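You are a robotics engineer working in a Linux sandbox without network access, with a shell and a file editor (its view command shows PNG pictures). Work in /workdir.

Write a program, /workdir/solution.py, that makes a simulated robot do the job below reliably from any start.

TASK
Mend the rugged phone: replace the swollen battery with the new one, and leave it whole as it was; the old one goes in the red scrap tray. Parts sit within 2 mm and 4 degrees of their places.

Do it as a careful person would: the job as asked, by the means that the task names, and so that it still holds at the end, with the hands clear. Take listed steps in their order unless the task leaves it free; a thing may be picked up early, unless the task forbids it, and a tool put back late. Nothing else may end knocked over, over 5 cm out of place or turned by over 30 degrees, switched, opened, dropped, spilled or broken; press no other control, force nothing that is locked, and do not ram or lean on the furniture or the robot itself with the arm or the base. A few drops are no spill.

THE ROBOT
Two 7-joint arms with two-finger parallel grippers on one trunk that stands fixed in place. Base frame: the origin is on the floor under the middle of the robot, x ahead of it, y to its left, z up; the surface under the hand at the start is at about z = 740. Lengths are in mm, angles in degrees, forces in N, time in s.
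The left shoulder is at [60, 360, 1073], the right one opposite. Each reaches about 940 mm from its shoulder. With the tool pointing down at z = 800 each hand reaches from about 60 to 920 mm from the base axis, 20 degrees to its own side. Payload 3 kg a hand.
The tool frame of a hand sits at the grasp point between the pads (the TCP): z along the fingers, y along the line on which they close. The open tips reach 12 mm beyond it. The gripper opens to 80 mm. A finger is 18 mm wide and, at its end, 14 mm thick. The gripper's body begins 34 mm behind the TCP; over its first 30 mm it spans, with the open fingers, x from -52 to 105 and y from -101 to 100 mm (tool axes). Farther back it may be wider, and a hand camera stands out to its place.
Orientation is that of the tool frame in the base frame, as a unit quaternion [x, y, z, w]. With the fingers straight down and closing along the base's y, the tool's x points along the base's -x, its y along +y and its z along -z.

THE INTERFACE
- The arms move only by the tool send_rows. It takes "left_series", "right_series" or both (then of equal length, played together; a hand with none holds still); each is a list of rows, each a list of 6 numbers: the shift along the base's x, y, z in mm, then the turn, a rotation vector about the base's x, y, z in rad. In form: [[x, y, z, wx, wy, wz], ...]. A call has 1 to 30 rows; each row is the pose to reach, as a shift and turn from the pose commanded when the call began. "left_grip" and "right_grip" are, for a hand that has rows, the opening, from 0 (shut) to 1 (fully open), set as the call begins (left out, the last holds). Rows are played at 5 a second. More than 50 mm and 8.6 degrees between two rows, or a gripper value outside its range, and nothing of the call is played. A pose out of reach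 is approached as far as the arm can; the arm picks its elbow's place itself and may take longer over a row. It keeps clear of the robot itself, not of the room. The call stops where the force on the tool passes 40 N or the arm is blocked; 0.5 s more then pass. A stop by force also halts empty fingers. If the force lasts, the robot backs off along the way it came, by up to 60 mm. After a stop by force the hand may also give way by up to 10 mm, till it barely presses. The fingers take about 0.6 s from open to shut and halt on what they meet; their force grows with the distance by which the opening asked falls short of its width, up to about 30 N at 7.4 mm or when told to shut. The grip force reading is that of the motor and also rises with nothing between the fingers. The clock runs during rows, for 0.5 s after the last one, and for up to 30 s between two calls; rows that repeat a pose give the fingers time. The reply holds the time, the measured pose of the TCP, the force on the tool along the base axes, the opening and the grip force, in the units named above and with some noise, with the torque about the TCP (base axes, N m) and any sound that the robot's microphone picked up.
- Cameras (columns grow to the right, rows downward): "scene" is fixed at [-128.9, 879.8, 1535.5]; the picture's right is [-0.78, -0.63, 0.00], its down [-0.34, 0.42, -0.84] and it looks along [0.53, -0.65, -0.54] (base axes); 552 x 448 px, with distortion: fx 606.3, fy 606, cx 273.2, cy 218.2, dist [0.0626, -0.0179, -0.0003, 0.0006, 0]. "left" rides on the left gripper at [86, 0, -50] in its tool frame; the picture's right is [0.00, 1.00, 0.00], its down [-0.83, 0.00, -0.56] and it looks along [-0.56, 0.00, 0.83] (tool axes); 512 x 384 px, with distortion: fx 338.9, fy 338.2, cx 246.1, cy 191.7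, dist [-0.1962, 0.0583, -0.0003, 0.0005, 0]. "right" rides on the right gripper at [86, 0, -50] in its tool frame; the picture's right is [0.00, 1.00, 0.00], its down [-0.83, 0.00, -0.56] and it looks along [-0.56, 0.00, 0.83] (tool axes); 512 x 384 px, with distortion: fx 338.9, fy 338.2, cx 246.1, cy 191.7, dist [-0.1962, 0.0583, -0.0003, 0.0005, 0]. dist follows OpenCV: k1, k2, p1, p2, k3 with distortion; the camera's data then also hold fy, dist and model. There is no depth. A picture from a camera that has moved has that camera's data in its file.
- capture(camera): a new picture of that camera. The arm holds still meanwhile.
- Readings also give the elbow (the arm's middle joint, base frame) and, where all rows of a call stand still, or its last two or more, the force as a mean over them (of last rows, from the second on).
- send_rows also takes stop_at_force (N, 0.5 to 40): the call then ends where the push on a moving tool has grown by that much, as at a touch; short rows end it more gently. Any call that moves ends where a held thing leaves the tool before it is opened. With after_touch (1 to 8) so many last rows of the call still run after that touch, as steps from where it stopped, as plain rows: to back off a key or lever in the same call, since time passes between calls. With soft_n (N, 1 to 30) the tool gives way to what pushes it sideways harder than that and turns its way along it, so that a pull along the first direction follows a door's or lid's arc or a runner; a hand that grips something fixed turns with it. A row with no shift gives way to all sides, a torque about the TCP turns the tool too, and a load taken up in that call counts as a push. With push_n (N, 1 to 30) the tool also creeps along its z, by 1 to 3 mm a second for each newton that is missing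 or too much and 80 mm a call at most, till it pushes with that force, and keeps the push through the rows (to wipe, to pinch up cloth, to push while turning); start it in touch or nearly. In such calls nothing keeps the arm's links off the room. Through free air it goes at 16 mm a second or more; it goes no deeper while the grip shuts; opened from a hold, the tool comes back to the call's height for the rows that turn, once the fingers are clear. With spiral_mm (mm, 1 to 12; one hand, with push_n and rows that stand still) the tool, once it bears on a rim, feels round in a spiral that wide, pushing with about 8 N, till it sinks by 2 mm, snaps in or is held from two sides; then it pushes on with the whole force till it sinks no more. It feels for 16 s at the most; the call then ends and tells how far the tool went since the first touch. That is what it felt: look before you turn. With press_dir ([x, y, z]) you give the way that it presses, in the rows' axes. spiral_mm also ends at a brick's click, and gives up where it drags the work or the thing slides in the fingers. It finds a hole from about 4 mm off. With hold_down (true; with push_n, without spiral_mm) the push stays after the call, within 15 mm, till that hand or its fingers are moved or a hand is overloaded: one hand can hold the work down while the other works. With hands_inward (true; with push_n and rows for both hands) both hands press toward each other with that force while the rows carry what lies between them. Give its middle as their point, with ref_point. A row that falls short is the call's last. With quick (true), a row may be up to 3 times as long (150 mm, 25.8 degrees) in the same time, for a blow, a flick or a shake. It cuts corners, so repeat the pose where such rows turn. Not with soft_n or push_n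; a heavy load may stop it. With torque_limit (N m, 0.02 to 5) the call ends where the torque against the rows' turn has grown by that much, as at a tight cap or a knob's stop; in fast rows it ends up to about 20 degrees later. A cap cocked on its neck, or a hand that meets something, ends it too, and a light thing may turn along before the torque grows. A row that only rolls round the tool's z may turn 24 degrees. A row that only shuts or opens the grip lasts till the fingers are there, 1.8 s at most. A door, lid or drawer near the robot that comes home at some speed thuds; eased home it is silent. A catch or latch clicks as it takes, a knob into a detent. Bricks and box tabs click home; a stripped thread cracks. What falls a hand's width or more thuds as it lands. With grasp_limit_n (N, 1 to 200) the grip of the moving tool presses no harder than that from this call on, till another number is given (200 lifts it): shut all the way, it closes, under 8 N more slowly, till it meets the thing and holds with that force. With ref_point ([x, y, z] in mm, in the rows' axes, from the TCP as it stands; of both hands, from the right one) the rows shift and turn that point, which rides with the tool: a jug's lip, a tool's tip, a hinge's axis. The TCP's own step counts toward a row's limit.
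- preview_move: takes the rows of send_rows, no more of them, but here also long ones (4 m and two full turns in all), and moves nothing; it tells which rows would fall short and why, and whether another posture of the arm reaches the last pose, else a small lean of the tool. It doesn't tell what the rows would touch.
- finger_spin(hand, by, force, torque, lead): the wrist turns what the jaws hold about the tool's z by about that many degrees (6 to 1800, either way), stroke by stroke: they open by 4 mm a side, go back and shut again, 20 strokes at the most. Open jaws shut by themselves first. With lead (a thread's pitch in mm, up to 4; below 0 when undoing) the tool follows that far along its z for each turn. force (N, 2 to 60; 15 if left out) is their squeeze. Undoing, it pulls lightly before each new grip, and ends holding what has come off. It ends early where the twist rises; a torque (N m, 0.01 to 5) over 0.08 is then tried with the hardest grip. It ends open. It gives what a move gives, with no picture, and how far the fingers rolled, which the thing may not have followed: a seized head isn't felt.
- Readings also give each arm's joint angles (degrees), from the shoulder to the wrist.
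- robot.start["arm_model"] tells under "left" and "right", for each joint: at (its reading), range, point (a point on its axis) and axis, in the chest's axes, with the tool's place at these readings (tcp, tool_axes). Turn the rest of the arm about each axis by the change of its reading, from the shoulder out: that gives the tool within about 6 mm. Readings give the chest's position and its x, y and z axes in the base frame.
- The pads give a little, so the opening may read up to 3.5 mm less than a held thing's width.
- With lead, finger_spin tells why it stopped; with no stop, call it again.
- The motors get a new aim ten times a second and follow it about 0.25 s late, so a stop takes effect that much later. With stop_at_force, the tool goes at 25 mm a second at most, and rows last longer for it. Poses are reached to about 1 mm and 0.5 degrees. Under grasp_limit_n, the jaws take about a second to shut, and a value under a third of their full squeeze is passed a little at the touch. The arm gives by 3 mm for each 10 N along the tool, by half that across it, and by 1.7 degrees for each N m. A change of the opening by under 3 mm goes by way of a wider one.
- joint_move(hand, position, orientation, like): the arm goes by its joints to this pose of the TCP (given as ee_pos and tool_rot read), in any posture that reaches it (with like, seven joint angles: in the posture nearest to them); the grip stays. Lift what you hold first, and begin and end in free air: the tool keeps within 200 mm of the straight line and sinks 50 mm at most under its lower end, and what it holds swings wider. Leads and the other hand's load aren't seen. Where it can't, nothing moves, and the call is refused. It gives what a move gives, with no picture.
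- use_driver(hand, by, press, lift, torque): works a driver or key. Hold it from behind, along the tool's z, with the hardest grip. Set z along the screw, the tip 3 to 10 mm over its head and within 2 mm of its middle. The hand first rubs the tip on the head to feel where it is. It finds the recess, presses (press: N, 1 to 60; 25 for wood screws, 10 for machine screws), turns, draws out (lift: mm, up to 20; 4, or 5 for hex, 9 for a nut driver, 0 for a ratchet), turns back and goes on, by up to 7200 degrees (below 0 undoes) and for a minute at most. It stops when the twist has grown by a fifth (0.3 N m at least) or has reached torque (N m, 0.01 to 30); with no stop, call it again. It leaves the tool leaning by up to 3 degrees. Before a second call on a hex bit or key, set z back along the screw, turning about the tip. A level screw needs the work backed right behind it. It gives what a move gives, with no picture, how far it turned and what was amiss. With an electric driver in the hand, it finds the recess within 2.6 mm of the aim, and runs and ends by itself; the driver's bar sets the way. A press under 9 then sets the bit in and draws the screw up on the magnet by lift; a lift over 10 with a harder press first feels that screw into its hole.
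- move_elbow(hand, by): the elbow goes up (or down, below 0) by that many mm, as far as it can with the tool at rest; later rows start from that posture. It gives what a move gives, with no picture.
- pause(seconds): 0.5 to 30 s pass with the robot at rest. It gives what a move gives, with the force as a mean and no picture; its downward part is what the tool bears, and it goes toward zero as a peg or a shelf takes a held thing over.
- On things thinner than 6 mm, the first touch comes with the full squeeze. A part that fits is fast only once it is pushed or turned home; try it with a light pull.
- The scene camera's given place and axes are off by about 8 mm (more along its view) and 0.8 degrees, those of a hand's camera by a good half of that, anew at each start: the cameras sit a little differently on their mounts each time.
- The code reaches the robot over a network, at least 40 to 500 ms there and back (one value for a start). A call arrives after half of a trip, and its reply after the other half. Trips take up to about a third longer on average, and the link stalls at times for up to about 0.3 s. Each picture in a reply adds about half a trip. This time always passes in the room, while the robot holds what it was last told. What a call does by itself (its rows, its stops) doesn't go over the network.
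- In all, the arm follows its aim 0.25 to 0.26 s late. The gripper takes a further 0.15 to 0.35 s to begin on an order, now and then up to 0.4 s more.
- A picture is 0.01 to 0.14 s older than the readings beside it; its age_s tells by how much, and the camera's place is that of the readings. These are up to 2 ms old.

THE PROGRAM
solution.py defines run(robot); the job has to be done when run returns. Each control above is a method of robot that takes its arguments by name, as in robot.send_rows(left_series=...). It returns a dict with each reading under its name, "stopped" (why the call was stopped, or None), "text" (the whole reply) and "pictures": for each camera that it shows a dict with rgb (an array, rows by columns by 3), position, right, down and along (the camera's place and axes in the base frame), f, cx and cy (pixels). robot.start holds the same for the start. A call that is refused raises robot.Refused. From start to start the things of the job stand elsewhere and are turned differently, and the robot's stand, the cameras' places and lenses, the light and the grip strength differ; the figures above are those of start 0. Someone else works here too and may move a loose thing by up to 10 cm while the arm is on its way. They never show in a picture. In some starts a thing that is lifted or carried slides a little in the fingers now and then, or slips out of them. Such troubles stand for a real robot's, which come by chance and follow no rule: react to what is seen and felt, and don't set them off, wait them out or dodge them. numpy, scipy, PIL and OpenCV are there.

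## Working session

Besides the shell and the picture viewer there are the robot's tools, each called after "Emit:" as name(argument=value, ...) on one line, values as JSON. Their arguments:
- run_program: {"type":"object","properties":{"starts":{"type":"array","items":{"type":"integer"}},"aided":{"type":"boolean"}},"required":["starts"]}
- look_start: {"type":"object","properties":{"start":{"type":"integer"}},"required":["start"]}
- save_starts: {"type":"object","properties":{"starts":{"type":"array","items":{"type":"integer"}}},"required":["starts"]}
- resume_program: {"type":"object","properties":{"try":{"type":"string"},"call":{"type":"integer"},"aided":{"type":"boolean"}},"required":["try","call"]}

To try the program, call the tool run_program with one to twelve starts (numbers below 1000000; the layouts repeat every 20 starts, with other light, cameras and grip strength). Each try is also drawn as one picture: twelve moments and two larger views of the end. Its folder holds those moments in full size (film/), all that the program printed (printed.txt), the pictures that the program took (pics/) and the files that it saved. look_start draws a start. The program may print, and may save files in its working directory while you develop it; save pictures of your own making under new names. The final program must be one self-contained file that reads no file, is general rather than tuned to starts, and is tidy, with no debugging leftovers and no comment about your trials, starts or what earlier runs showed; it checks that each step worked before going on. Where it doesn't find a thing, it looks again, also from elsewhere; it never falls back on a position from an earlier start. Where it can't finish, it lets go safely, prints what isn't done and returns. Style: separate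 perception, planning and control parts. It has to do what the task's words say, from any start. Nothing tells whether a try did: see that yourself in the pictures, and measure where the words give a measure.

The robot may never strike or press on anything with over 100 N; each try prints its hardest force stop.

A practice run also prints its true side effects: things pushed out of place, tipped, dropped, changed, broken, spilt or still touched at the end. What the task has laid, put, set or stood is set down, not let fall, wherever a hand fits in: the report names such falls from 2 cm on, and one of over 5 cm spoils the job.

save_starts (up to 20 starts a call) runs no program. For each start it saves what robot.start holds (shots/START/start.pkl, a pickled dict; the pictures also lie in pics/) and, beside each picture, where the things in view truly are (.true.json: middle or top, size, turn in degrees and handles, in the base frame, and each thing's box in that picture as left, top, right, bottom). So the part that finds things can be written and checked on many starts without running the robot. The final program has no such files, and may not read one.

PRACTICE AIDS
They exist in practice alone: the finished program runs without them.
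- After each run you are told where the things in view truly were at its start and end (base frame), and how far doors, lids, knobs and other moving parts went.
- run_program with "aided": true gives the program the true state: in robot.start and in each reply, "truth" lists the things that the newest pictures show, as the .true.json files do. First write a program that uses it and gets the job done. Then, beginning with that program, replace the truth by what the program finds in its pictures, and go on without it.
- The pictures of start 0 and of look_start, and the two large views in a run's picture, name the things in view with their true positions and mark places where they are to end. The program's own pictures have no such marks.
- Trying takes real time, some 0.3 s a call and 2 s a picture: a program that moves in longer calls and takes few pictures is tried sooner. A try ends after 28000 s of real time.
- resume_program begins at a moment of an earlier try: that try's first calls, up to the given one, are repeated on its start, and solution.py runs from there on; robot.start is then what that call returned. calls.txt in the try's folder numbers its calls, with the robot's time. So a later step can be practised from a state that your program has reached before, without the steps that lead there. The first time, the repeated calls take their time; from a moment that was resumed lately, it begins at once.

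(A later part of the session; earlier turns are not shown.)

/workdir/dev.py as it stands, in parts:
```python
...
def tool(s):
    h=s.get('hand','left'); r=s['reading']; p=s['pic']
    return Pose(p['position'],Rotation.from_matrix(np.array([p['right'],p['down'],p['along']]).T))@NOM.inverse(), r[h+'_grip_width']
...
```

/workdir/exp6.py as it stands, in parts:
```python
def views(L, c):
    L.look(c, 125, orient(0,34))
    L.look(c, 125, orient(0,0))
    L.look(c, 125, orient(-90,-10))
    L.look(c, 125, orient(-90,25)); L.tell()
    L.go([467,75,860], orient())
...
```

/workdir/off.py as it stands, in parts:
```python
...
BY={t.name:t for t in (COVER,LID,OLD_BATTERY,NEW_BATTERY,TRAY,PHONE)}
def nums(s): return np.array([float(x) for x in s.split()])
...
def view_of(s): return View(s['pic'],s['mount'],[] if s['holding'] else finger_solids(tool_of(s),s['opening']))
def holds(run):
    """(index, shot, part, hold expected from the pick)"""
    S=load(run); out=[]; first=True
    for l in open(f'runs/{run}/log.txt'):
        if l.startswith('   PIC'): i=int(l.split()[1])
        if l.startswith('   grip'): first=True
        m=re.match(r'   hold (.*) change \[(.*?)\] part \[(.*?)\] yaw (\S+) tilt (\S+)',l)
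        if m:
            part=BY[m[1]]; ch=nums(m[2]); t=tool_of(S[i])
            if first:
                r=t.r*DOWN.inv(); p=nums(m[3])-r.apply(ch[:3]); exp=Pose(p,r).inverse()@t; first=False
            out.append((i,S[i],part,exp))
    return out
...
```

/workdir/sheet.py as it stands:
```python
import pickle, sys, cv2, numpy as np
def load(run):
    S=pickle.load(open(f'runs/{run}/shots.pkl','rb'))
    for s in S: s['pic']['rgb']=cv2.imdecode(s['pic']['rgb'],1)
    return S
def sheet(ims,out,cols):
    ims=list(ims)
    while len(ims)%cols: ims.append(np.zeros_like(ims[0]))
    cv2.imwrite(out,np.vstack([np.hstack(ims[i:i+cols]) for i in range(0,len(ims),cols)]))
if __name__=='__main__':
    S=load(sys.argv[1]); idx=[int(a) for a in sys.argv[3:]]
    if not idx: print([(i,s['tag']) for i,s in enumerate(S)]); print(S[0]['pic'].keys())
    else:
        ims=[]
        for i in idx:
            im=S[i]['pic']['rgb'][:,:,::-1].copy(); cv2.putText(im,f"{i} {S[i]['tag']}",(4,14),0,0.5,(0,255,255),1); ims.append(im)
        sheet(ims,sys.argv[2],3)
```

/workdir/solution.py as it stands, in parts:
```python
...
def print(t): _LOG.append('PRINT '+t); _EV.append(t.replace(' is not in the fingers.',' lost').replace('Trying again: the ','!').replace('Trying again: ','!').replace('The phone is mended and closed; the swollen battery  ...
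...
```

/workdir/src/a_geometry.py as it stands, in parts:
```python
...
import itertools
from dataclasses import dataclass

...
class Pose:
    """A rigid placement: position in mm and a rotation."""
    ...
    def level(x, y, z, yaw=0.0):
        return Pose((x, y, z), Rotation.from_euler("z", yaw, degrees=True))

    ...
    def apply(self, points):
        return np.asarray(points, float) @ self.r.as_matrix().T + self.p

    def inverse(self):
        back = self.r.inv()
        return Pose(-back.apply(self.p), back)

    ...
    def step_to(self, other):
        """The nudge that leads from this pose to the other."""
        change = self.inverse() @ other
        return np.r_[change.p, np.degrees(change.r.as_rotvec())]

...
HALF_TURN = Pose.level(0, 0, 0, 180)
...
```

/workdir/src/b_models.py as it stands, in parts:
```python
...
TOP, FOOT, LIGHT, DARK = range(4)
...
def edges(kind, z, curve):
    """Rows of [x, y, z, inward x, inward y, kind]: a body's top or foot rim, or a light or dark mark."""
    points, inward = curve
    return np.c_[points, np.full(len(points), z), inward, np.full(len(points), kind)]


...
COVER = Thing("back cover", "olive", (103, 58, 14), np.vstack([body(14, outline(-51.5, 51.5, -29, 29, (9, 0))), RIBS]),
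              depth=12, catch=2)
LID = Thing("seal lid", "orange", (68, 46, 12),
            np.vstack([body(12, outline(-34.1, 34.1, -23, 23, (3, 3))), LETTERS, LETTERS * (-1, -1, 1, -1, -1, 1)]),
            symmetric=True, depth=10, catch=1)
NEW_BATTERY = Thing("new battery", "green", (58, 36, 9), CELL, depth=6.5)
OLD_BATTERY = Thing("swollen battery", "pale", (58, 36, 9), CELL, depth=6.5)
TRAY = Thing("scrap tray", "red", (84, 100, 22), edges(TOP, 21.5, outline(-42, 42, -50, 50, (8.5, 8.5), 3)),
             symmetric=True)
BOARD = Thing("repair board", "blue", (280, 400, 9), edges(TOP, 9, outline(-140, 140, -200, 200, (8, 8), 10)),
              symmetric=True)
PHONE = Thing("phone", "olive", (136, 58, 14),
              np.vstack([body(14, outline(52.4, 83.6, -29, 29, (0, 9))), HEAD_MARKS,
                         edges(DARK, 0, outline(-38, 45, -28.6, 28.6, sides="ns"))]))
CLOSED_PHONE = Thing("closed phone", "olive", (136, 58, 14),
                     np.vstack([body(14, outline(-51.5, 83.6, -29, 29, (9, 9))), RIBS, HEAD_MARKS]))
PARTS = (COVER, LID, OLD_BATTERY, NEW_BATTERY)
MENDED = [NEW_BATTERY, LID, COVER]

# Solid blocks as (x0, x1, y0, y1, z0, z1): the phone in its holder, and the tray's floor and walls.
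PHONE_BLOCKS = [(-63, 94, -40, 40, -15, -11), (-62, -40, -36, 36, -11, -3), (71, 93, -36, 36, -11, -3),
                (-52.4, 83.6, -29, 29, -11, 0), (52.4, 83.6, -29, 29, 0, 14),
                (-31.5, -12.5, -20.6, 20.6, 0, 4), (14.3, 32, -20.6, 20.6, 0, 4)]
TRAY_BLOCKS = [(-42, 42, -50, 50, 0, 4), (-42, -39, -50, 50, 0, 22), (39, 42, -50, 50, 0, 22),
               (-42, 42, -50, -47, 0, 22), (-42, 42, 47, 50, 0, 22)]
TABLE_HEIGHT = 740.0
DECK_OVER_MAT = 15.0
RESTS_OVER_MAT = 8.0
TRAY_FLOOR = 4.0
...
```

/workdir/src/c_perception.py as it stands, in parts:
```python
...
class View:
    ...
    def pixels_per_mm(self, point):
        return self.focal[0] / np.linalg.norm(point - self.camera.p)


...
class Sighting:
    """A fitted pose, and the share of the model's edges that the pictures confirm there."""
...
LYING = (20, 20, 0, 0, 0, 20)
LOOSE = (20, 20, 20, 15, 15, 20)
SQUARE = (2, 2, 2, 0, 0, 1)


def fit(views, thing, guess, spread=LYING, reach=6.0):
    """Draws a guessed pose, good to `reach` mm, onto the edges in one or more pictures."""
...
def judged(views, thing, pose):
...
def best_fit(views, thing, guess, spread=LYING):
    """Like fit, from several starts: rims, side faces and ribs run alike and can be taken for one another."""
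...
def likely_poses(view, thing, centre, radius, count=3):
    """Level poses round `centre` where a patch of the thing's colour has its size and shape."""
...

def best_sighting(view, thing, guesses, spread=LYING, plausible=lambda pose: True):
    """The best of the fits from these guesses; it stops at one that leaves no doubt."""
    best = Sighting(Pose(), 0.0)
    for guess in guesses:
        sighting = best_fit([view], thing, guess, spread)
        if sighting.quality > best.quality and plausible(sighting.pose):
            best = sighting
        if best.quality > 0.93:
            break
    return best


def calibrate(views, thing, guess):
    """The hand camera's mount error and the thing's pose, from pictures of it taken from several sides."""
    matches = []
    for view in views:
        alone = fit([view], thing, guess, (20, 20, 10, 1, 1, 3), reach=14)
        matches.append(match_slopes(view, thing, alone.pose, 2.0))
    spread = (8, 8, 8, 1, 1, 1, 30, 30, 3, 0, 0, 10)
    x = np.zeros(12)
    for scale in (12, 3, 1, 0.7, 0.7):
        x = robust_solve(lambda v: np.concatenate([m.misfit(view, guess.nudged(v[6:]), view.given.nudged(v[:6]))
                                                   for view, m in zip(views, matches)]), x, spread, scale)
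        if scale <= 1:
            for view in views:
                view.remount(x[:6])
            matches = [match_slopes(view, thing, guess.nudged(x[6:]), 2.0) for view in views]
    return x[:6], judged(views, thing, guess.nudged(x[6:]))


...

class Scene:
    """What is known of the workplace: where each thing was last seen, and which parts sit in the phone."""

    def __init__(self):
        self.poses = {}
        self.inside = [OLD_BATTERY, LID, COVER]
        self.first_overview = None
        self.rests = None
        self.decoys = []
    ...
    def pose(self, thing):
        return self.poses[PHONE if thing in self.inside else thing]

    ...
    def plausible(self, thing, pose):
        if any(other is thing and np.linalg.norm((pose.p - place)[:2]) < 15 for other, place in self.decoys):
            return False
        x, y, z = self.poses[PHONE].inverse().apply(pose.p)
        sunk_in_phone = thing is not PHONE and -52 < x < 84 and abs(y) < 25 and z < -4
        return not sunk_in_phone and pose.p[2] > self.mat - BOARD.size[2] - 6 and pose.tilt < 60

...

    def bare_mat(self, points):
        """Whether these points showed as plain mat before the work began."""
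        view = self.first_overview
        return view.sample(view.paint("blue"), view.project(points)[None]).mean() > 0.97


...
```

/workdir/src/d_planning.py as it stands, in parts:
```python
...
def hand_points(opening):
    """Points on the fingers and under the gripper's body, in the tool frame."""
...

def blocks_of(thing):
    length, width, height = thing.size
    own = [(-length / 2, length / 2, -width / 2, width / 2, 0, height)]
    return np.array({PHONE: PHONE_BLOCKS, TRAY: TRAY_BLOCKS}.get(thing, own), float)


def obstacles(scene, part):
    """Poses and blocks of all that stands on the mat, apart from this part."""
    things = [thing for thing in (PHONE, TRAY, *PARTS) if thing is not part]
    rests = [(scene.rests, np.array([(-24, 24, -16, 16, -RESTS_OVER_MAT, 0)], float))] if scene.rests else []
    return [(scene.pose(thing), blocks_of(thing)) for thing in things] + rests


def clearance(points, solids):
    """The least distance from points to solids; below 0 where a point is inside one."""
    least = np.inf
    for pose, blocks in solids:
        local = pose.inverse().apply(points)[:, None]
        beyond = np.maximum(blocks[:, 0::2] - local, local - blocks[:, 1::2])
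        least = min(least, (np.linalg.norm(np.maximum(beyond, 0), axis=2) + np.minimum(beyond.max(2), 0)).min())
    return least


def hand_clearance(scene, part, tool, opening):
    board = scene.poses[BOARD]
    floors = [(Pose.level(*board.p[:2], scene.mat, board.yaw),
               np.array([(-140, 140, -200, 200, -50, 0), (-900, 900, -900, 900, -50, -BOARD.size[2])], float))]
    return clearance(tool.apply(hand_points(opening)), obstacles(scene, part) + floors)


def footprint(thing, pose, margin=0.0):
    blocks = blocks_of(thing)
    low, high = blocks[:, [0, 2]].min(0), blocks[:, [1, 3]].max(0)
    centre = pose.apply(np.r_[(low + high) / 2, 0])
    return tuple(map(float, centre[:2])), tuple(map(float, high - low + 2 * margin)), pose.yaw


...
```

View /workdir/my/s1.png

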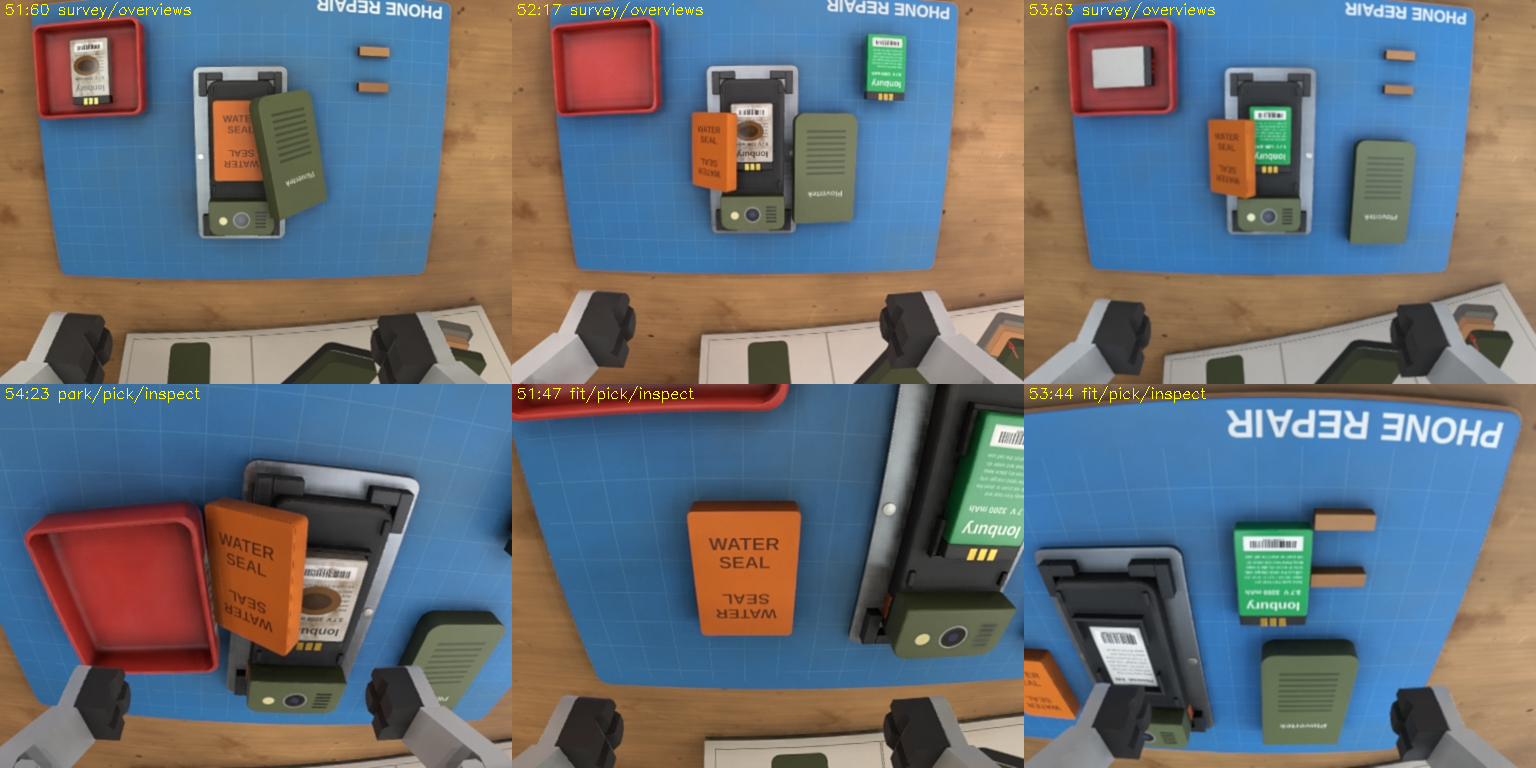

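```bash
cd /workdir && python - <<'E'
p='src/c_perception.py'; s=open(p).read()
a=s.index('def best_sighting('); b=s.index('def calibrate(')
s=s[:a]+'''def leaning_poses(view, thing, level):
    """Poses that fill the same spot of the picture as a level one, but lean with one edge raised."""
    length, width, height = thing.size
    middle = level.apply([0, 0, height / 2])
    ray = middle - view.camera.p
    for roll, pitch in LEANS:
        rise = (width * np.sin(np.radians(abs(roll))) + length * np.sin(np.radians(abs(pitch)))) / 2
        yield (Pose(middle + ray * rise / ray[2], level.r * Rotation.from_euler("xy", [roll, pitch], degrees=True))
               @ Pose((0, 0, -height / 2)))


def best_sighting(view, thing, guesses, spread=LYING, plausible=lambda pose: True):
    """The best of the fits from these guesses: the likeliest are refined for as long as they gain."""
    best = Sighting(Pose(), 0.0)
    firsts = [fit([view], thing, guess, spread, reach=7.0) for guess in guesses]
    for sighting in sorted((first for first in firsts if plausible(first.pose)), key=lambda s: -s.quality)[:5]:
        for _ in range(4):
            before, sighting = sighting, best_fit([view], thing, sighting.pose, spread)
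            if sighting.quality < before.quality + 0.03:
                break
        if sighting.quality > best.quality and plausible(sighting.pose):
            best = sighting
        if best.quality > 0.93:
            break
    return best


'''+s[b:]
s=s.replace('''SQUARE = (2, 2, 2, 0, 0, 1)
''','''SQUARE = (2, 2, 2, 0, 0, 1)
LEANS = [(sign * roll, pitch) for sign in (-1, 1) for roll, pitch in ((20, 0), (38, 0), (58, 0), (25, 15), (25, -15))]
LEANS += [(0, pitch) for pitch in (-30, -15, 15, 30)]
''')
open(p,'w').write(s)
E
cat > l1.py <<'E'
from off import *
cases=[('020_start51',[58,59,60],COVER,(528,69)),('020_start52',[15,17],LID,(478,89)),('020_start53',[61,63],LID,(533,40)),('020_start54',[21,22,23],LID,(503,-59)),('019_start50',[21,22,23,24,25,26],OLD_BATTERY,(474,0))]
ims=[]
for run,idx,part,xy in cases:
    S=load(run)
    for i in idx:
        v=view_of(S[i]); t=time.time()
        spots=likely_poses(v,part,np.r_[xy,752]+(15,-10,0),130,2)
        a=best_sighting(v,part,spots,LOOSE)
        b=best_sighting(v,part,[g for s in spots for g in leaning_poses(v,part,s)],LOOSE)
        print(run[-2:],i,S[i]['tag'][-9:],len(spots),f'level {a.quality:.2f} lean {b.quality:.2f}',np.round(b.pose.apply([0,0,part.size[2]/2]),1),np.round(b.pose.r.as_euler('xyz',degrees=True)),f'{time.time()-t:.1f}s')
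E
python l1.py
```

```text
51 58 overviews 4 level 0.91 lean 0.91 [529.7  70.  770.4] [-33.  -0.  12.] 9.1s
51 59 overviews 4 level 0.63 lean 0.96 [528.1  70.  771.9] [-34.   0.  12.] 6.2s
51 60 overviews 4 level 0.96 lean 0.96 [528.7  69.6 770.5] [-34.  -0.  12.] 4.9s
52 15 overviews 2 level 0.58 lean 0.79 [478.1  88.8 767.5] [40. -0. -1.] 4.3s
52 17 overviews 2 level 0.63 lean 0.90 [478.   88.7 766.8] [40. -1. -1.] 4.2s
53 61 overviews 2 level 0.47 lean 0.79 [532.2  39.4 767.9] [38. -0.  1.] 4.8s
53 63 overviews 2 level 0.65 lean 0.85 [532.4  39.1 766.4] [38. -1.  1.] 4.6s
54 21 k/inspect 2 level 0.46 lean 0.95 [503.  -59.3 768.3] [39. -4.  6.] 3.7s
54 22 overviews 2 level 0.67 lean 0.76 [504.4 -59.2 766.1] [42. -5.  6.] 5.6s
54 23 k/inspect 2 level 0.42 lean 0.96 [503.2 -59.3 768.4] [38. -4.  6.] 2.8s
50 21 overviews 4 level 0.73 lean 0.80 [475.2   1.4 765.1] [-32. -14. -20.] 5.9s
50 22 p/inspect 4 level 0.59 lean 0.62 [503.9  61.5 782.8] [  30.   -5. -176.] 5.2s
50 23 k/inspect 4 level 0.61 lean 0.86 [474.6   2.9 768.1] [-33. -13. -20.] 6.1s
50 24 crap/pick 4 level 0.68 lean 0.59 [542.6  84.7 748.4] [  1.   4. 178.] 7.2s
50 25 k/inspect 4 level 0.98 lean 0.98 [474.7   2.3 767.7] [-33. -13. -20.] 5.0s
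50 26 k/inspect 4 level 0.69 lean 0.88 [474.8   2.7 767.7] [-33. -14. -20.] 8.6s
```

```bash
cd /workdir && python - <<'E'
p='src/a_geometry.py'; s=open(p).read()
s=s.replace('from dataclasses import dataclass','from dataclasses import dataclass, replace')
s=s.rstrip('\n')+'''


def clearance(points, solids):
    """The least distance from points to solids, each a pose and its blocks; below 0 where a point is inside."""
    least = np.inf
    for pose, blocks in solids:
        local, blocks = pose.inverse().apply(points)[:, None], np.asarray(blocks, float)
        beyond = np.maximum(blocks[:, 0::2] - local, local - blocks[:, 1::2])
        least = min(least, (np.linalg.norm(np.maximum(beyond, 0), axis=2) + np.minimum(beyond.max(2), 0)).min())
    return least
'''
open(p,'w').write(s)

p='src/b_models.py'; s=open(p).read()
s=s.replace('''              depth=12, catch=2)''','''              depth=10.5, catch=2)''').replace('symmetric=True, depth=10, catch=1','symmetric=True, depth=9.5, catch=1')
s=s.replace('''MENDED = [NEW_BATTERY, LID, COVER]
''','''MENDED = [NEW_BATTERY, LID, COVER]
UNDERSIDES = {part: replace(part, edges=part.edges[part.edges[:, 5] <= FOOT]) for part in PARTS}
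''')
s=s.replace('''TABLE_HEIGHT = 740.0
''','''RESTS_BLOCKS = [(-24, 24, -16, 16, -8, 0)]
GROUND_BLOCKS = [(-140, 140, -200, 200, -50, 0), (-900, 900, -900, 900, -50, -9)]
TABLE_HEIGHT = 740.0
''')
s=s.replace("the phone in its holder, and the tray's floor and walls.","the phone in its holder, the tray, the new battery's rests,\n# and the board on the table.")
s=s.rstrip('\n')+'''


def blocks_of(thing):
    length, width, height = thing.size
    own = [(-length / 2, length / 2, -width / 2, width / 2, 0, height)]
    return np.array({PHONE: PHONE_BLOCKS, TRAY: TRAY_BLOCKS}.get(thing, own), float)


def underside_of(part, margin=0.0):
    """A grid of points over a part's underside."""
    length, width = np.add(part.size[:2], 2 * margin)
    return np.array([(x * length, y * width, 0) for x in np.linspace(-0.5, 0.5, 16) for y in np.linspace(-0.5, 0.5, 12)])


def lowest(part, pose):
    return pose.apply(underside_of(part))[:, 2].min()
'''
open(p,'w').write(s)

p='src/c_perception.py'; s=open(p).read()
a=s.index('class Scene:'); b=s.index('    def bare_mat(')
s=s[:a]+'''def marks_seen(view, part, pose):
    """Whether the marks on a part's top show in a near picture; they don't when it lies upside down."""
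    return judged([view], replace(part, edges=part.edges[part.edges[:, 5] > FOOT]), pose).quality > 0.45


class Scene:
    """What is known of the workplace: where each thing was last seen, and which parts sit in the phone.

    The pose of a part in `flipped` is that of its box as it lies, with z up."""

    def __init__(self):
        self.poses = {}
        self.inside = [OLD_BATTERY, LID, COVER]
        self.flipped = set()
        self.decoys = []
        self.first_overview = self.rests = None

    @property
    def mat(self):
        return self.poses[PHONE].p[2] - DECK_OVER_MAT

    @property
    def loose(self):
        return [part for part in PARTS if part not in self.inside]

    def pose(self, thing):
        return self.poses[PHONE if thing in self.inside else thing]

    def model(self, thing):
        """What shows of a thing. The cover, when on, makes one shape with the phone."""
        if thing in self.flipped:
            return UNDERSIDES[thing]
        return CLOSED_PHONE if thing in (PHONE, COVER) and COVER in self.inside else thing

    def ground(self):
        return [(Pose.level(*self.poses[BOARD].p[:2], self.mat, self.poses[BOARD].yaw), GROUND_BLOCKS)]

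    def obstacles(self, apart_from):
        """The solids of all else that stands on the board."""
        things = [thing for thing in (PHONE, TRAY, *PARTS) if thing in (*self.inside, *self.poses)]
        rests = [(self.rests, RESTS_BLOCKS)] if self.rests else []
        return [(self.pose(thing), blocks_of(thing)) for thing in things if thing is not apart_from] + rests

    def plausible(self, thing, pose):
        """A loose part neither floats nor sinks into the board or the phone."""
        if any(other is thing and np.linalg.norm((pose.p - place)[:2]) < 15 for other, place in self.decoys):
            return False
        if thing not in self.loose:
            return True
        points = pose.apply(underside_of(thing))
        return (pose.tilt < 75 and clearance(points, self.ground() + [(self.poses[PHONE], PHONE_BLOCKS)]) > -5
                and clearance(points, self.ground() + self.obstacles(thing)) < (7 if self.rests else 14))

    def seek(self, view, thing, model, centre, radius, sure):
        """The best sighting of a thing: where it was, else lying round `centre`, else leaning there."""
        loose = thing in self.loose
        height = self.mat + 3 if loose else self.mat if thing is TRAY else self.poses[PHONE].p[2]

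        def rounds():
            yield [self.pose(thing)] if thing in (*self.inside, *self.poses) else []
            spots = likely_poses(view, model, np.r_[centre[:2], height], radius)
            yield spots + [self.poses[PHONE]] * loose
            if loose:
                yield [pose for spot in spots for pose in leaning_poses(view, model, spot)]

        best = Sighting(Pose(), 0.0)
        for guesses in rounds():
            found = best_sighting(view, model, guesses, LOOSE if loose else LYING,
                                  lambda pose: self.plausible(thing, pose))
            best = max(best, found, key=lambda sighting: sighting.quality)
            if best.quality > sure:
                break
        return best

    def survey(self, view, things):
        """Notes roughly where these things are in a picture from afar; returns those that it doesn't show."""
        missing = []
        for thing in things:
            model = self.model(thing)
            sighting = self.seek(view, thing, model, self.poses[BOARD].p, 330, sure=0.75)
            if sighting.quality < 0.5:
                missing.append(thing)
                continue
            pose = self.settled(view, model, sighting) if thing in self.loose else sighting.pose
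            if thing not in self.poses or np.abs(self.poses[thing].step_to(pose)).max() > 4:
                self.poses[thing] = pose
        return missing

    def examine(self, views, thing):
        """The thing's exact pose from near pictures, or None if the last of them doesn't show it."""
        view, known, loose = views[-1], self.pose(thing), thing in self.loose
        if loose:
            sighting = self.either_way_up(view, thing)
        else:
            sighting = self.seek(view, thing, self.model(thing), known.p, 130, sure=0.8)
        if sighting.quality < (0.7 if loose else 0.55):
            return None
        model = self.model(thing)
        if len(views) > 1 and np.abs(known.step_to(sighting.pose)).max() < 4:
            sighting = fit(views, model, sighting.pose, LOOSE if loose else LYING, reach=1.5)
        pose = self.settled(view, model, sighting) if loose else sighting.pose
        self.poses[PHONE if model is CLOSED_PHONE else thing] = pose
        return pose

    def either_way_up(self, view, part):
        """The best sighting of a loose part; notes whether it lies upside down."""
        upright = self.seek(view, part, part, self.pose(part).p, 130, sure=0.85)
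        if upright.quality < 0.7 or not marks_seen(view, part, upright.pose):
            bare = self.seek(view, part, UNDERSIDES[part], self.pose(part).p, 130, sure=0.85)
            upright = best_sighting(view, part, [bare.pose, bare.pose @ HALF_TURN], LOOSE)
            if bare.quality < 0.75:
                return Sighting(bare.pose, 0.0)
            if not marks_seen(view, part, upright.pose):
                self.flipped.add(part)
                return bare
        self.flipped.discard(part)
        return upright

    def settled(self, view, thing, sighting):
        """Lays a sighting flat on the nearest surface, if the picture agrees as well with that."""
        pose = sighting.pose
        levels = self.mat + np.array([-BOARD.size[2], 0, TRAY_FLOOR, RESTS_OVER_MAT, DECK_OVER_MAT])
        level = levels[np.argmin(abs(levels - pose.p[2]))]
        if pose.tilt > 5 + 5 / view.pixels_per_mm(pose.p) or abs(level - pose.p[2]) > 4:
            return pose
        ray = pose.p - view.camera.p
        flat = Pose.level(*(pose.p + ray * (level - pose.p[2]) / ray[2]), pose.yaw)
        lying = fit([view], thing, flat, LYING, reach=1.5)
        return lying.pose if lying.quality > sighting.quality - 0.08 else pose

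'''+s[b:]
open(p,'w').write(s)
E
cat > m1.py <<'E'
from off import *
res={}
for run in sorted(r[5:] for r in glob.glob('runs/0[12][089]_*') if os.path.exists(r+'/log.txt')) if (os:=__import__('os')) else 0:
    S=load(run)
    for l in open(f'runs/{run}/log.txt'):
        if l.startswith('   PIC'): i=int(l.split()[1])
        m=re.match(r'   examine (.*) \[(.*?)\] yaw (\S+) tilt (\S+)',l)
        if m and BY[m[1]] in PARTS and float(m[4])<1:
            part=BY[m[1]]; v=view_of(S[i]); f=fit([v],part,Pose.level(*nums(m[2]),float(m[3])),LOOSE,reach=1.5)
            res.setdefault(m[1],[]).append((round(judged([v],replace(part,edges=part.edges[part.edges[:,5]>FOOT]),f.pose).quality,2),round(f.quality,2),run[-2:]+':'+str(i)))
for k,v in res.items(): print(k,len(v),'marks',[(float(a),float(b),c) for a,b,c in sorted(v)[:5]],'\n   q',[(float(b),c) for a,b,c in sorted(v,key=lambda x:x[1])[:7]])
E
python - <<'E'
p='/workdir/src/d_planning.py'; s=open(p).read()
a=s.index('def blocks_of('); b=s.index('def footprint(')
s=s[:a]+'''def hand_clearance(scene, part, tool, opening):
    return clearance(tool.apply(hand_points(opening)), scene.obstacles(part) + scene.ground())


'''+s[b:]
open(p,'w').write(s)
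E
python m1.py
```

```text
back cover 83 marks [(0.96, 0.76, '54:12'), (0.96, 0.93, '40:39'), (0.96, 0.93, '41:39'), (0.97, 0.91, '46:8'), (0.97, 0.94, '47:43')] 
   q [(0.59, '55:72'), (0.59, '55:73'), (0.76, '54:12'), (0.79, '53:8'), (0.81, '43:8'), (0.82, '55:11'), (0.84, '50:7')]
seal lid 82 marks [(0.99, 0.98, '42:13'), (1.0, 0.9, '49:16'), (1.0, 0.9, '49:33'), (1.0, 0.93, '51:47'), (1.0, 0.94, '42:17')] 
   q [(0.9, '49:16'), (0.9, '49:33'), (0.93, '51:47'), (0.94, '42:17'), (0.94, '49:34'), (0.94, '50:45'), (0.95, '42:33')]
swollen battery 56 marks [(0.0, 0.6, '53:32'), (1.0, 0.8, '50:32'), (1.0, 0.8, '50:33'), (1.0, 0.8, '50:65'), (1.0, 0.84, '46:50')] 
   q [(0.6, '53:32'), (0.8, '50:32'), (0.8, '50:33'), (0.8, '50:65'), (0.84, '46:50'), (0.84, '49:22'), (0.86, '42:47')]
new battery 38 marks [(0.76, 0.91, '43:24'), (0.94, 0.96, '53:35'), (1.0, 0.85, '43:32'), (1.0, 0.88, '53:45'), (1.0, 0.9, '51:35')] 
   q [(0.85, '43:32'), (0.88, '53:45'), (0.9, '51:35'), (0.91, '43:24'), (0.96, '49:24'), (0.96, '53:35'), (0.97, '43:25')]
```

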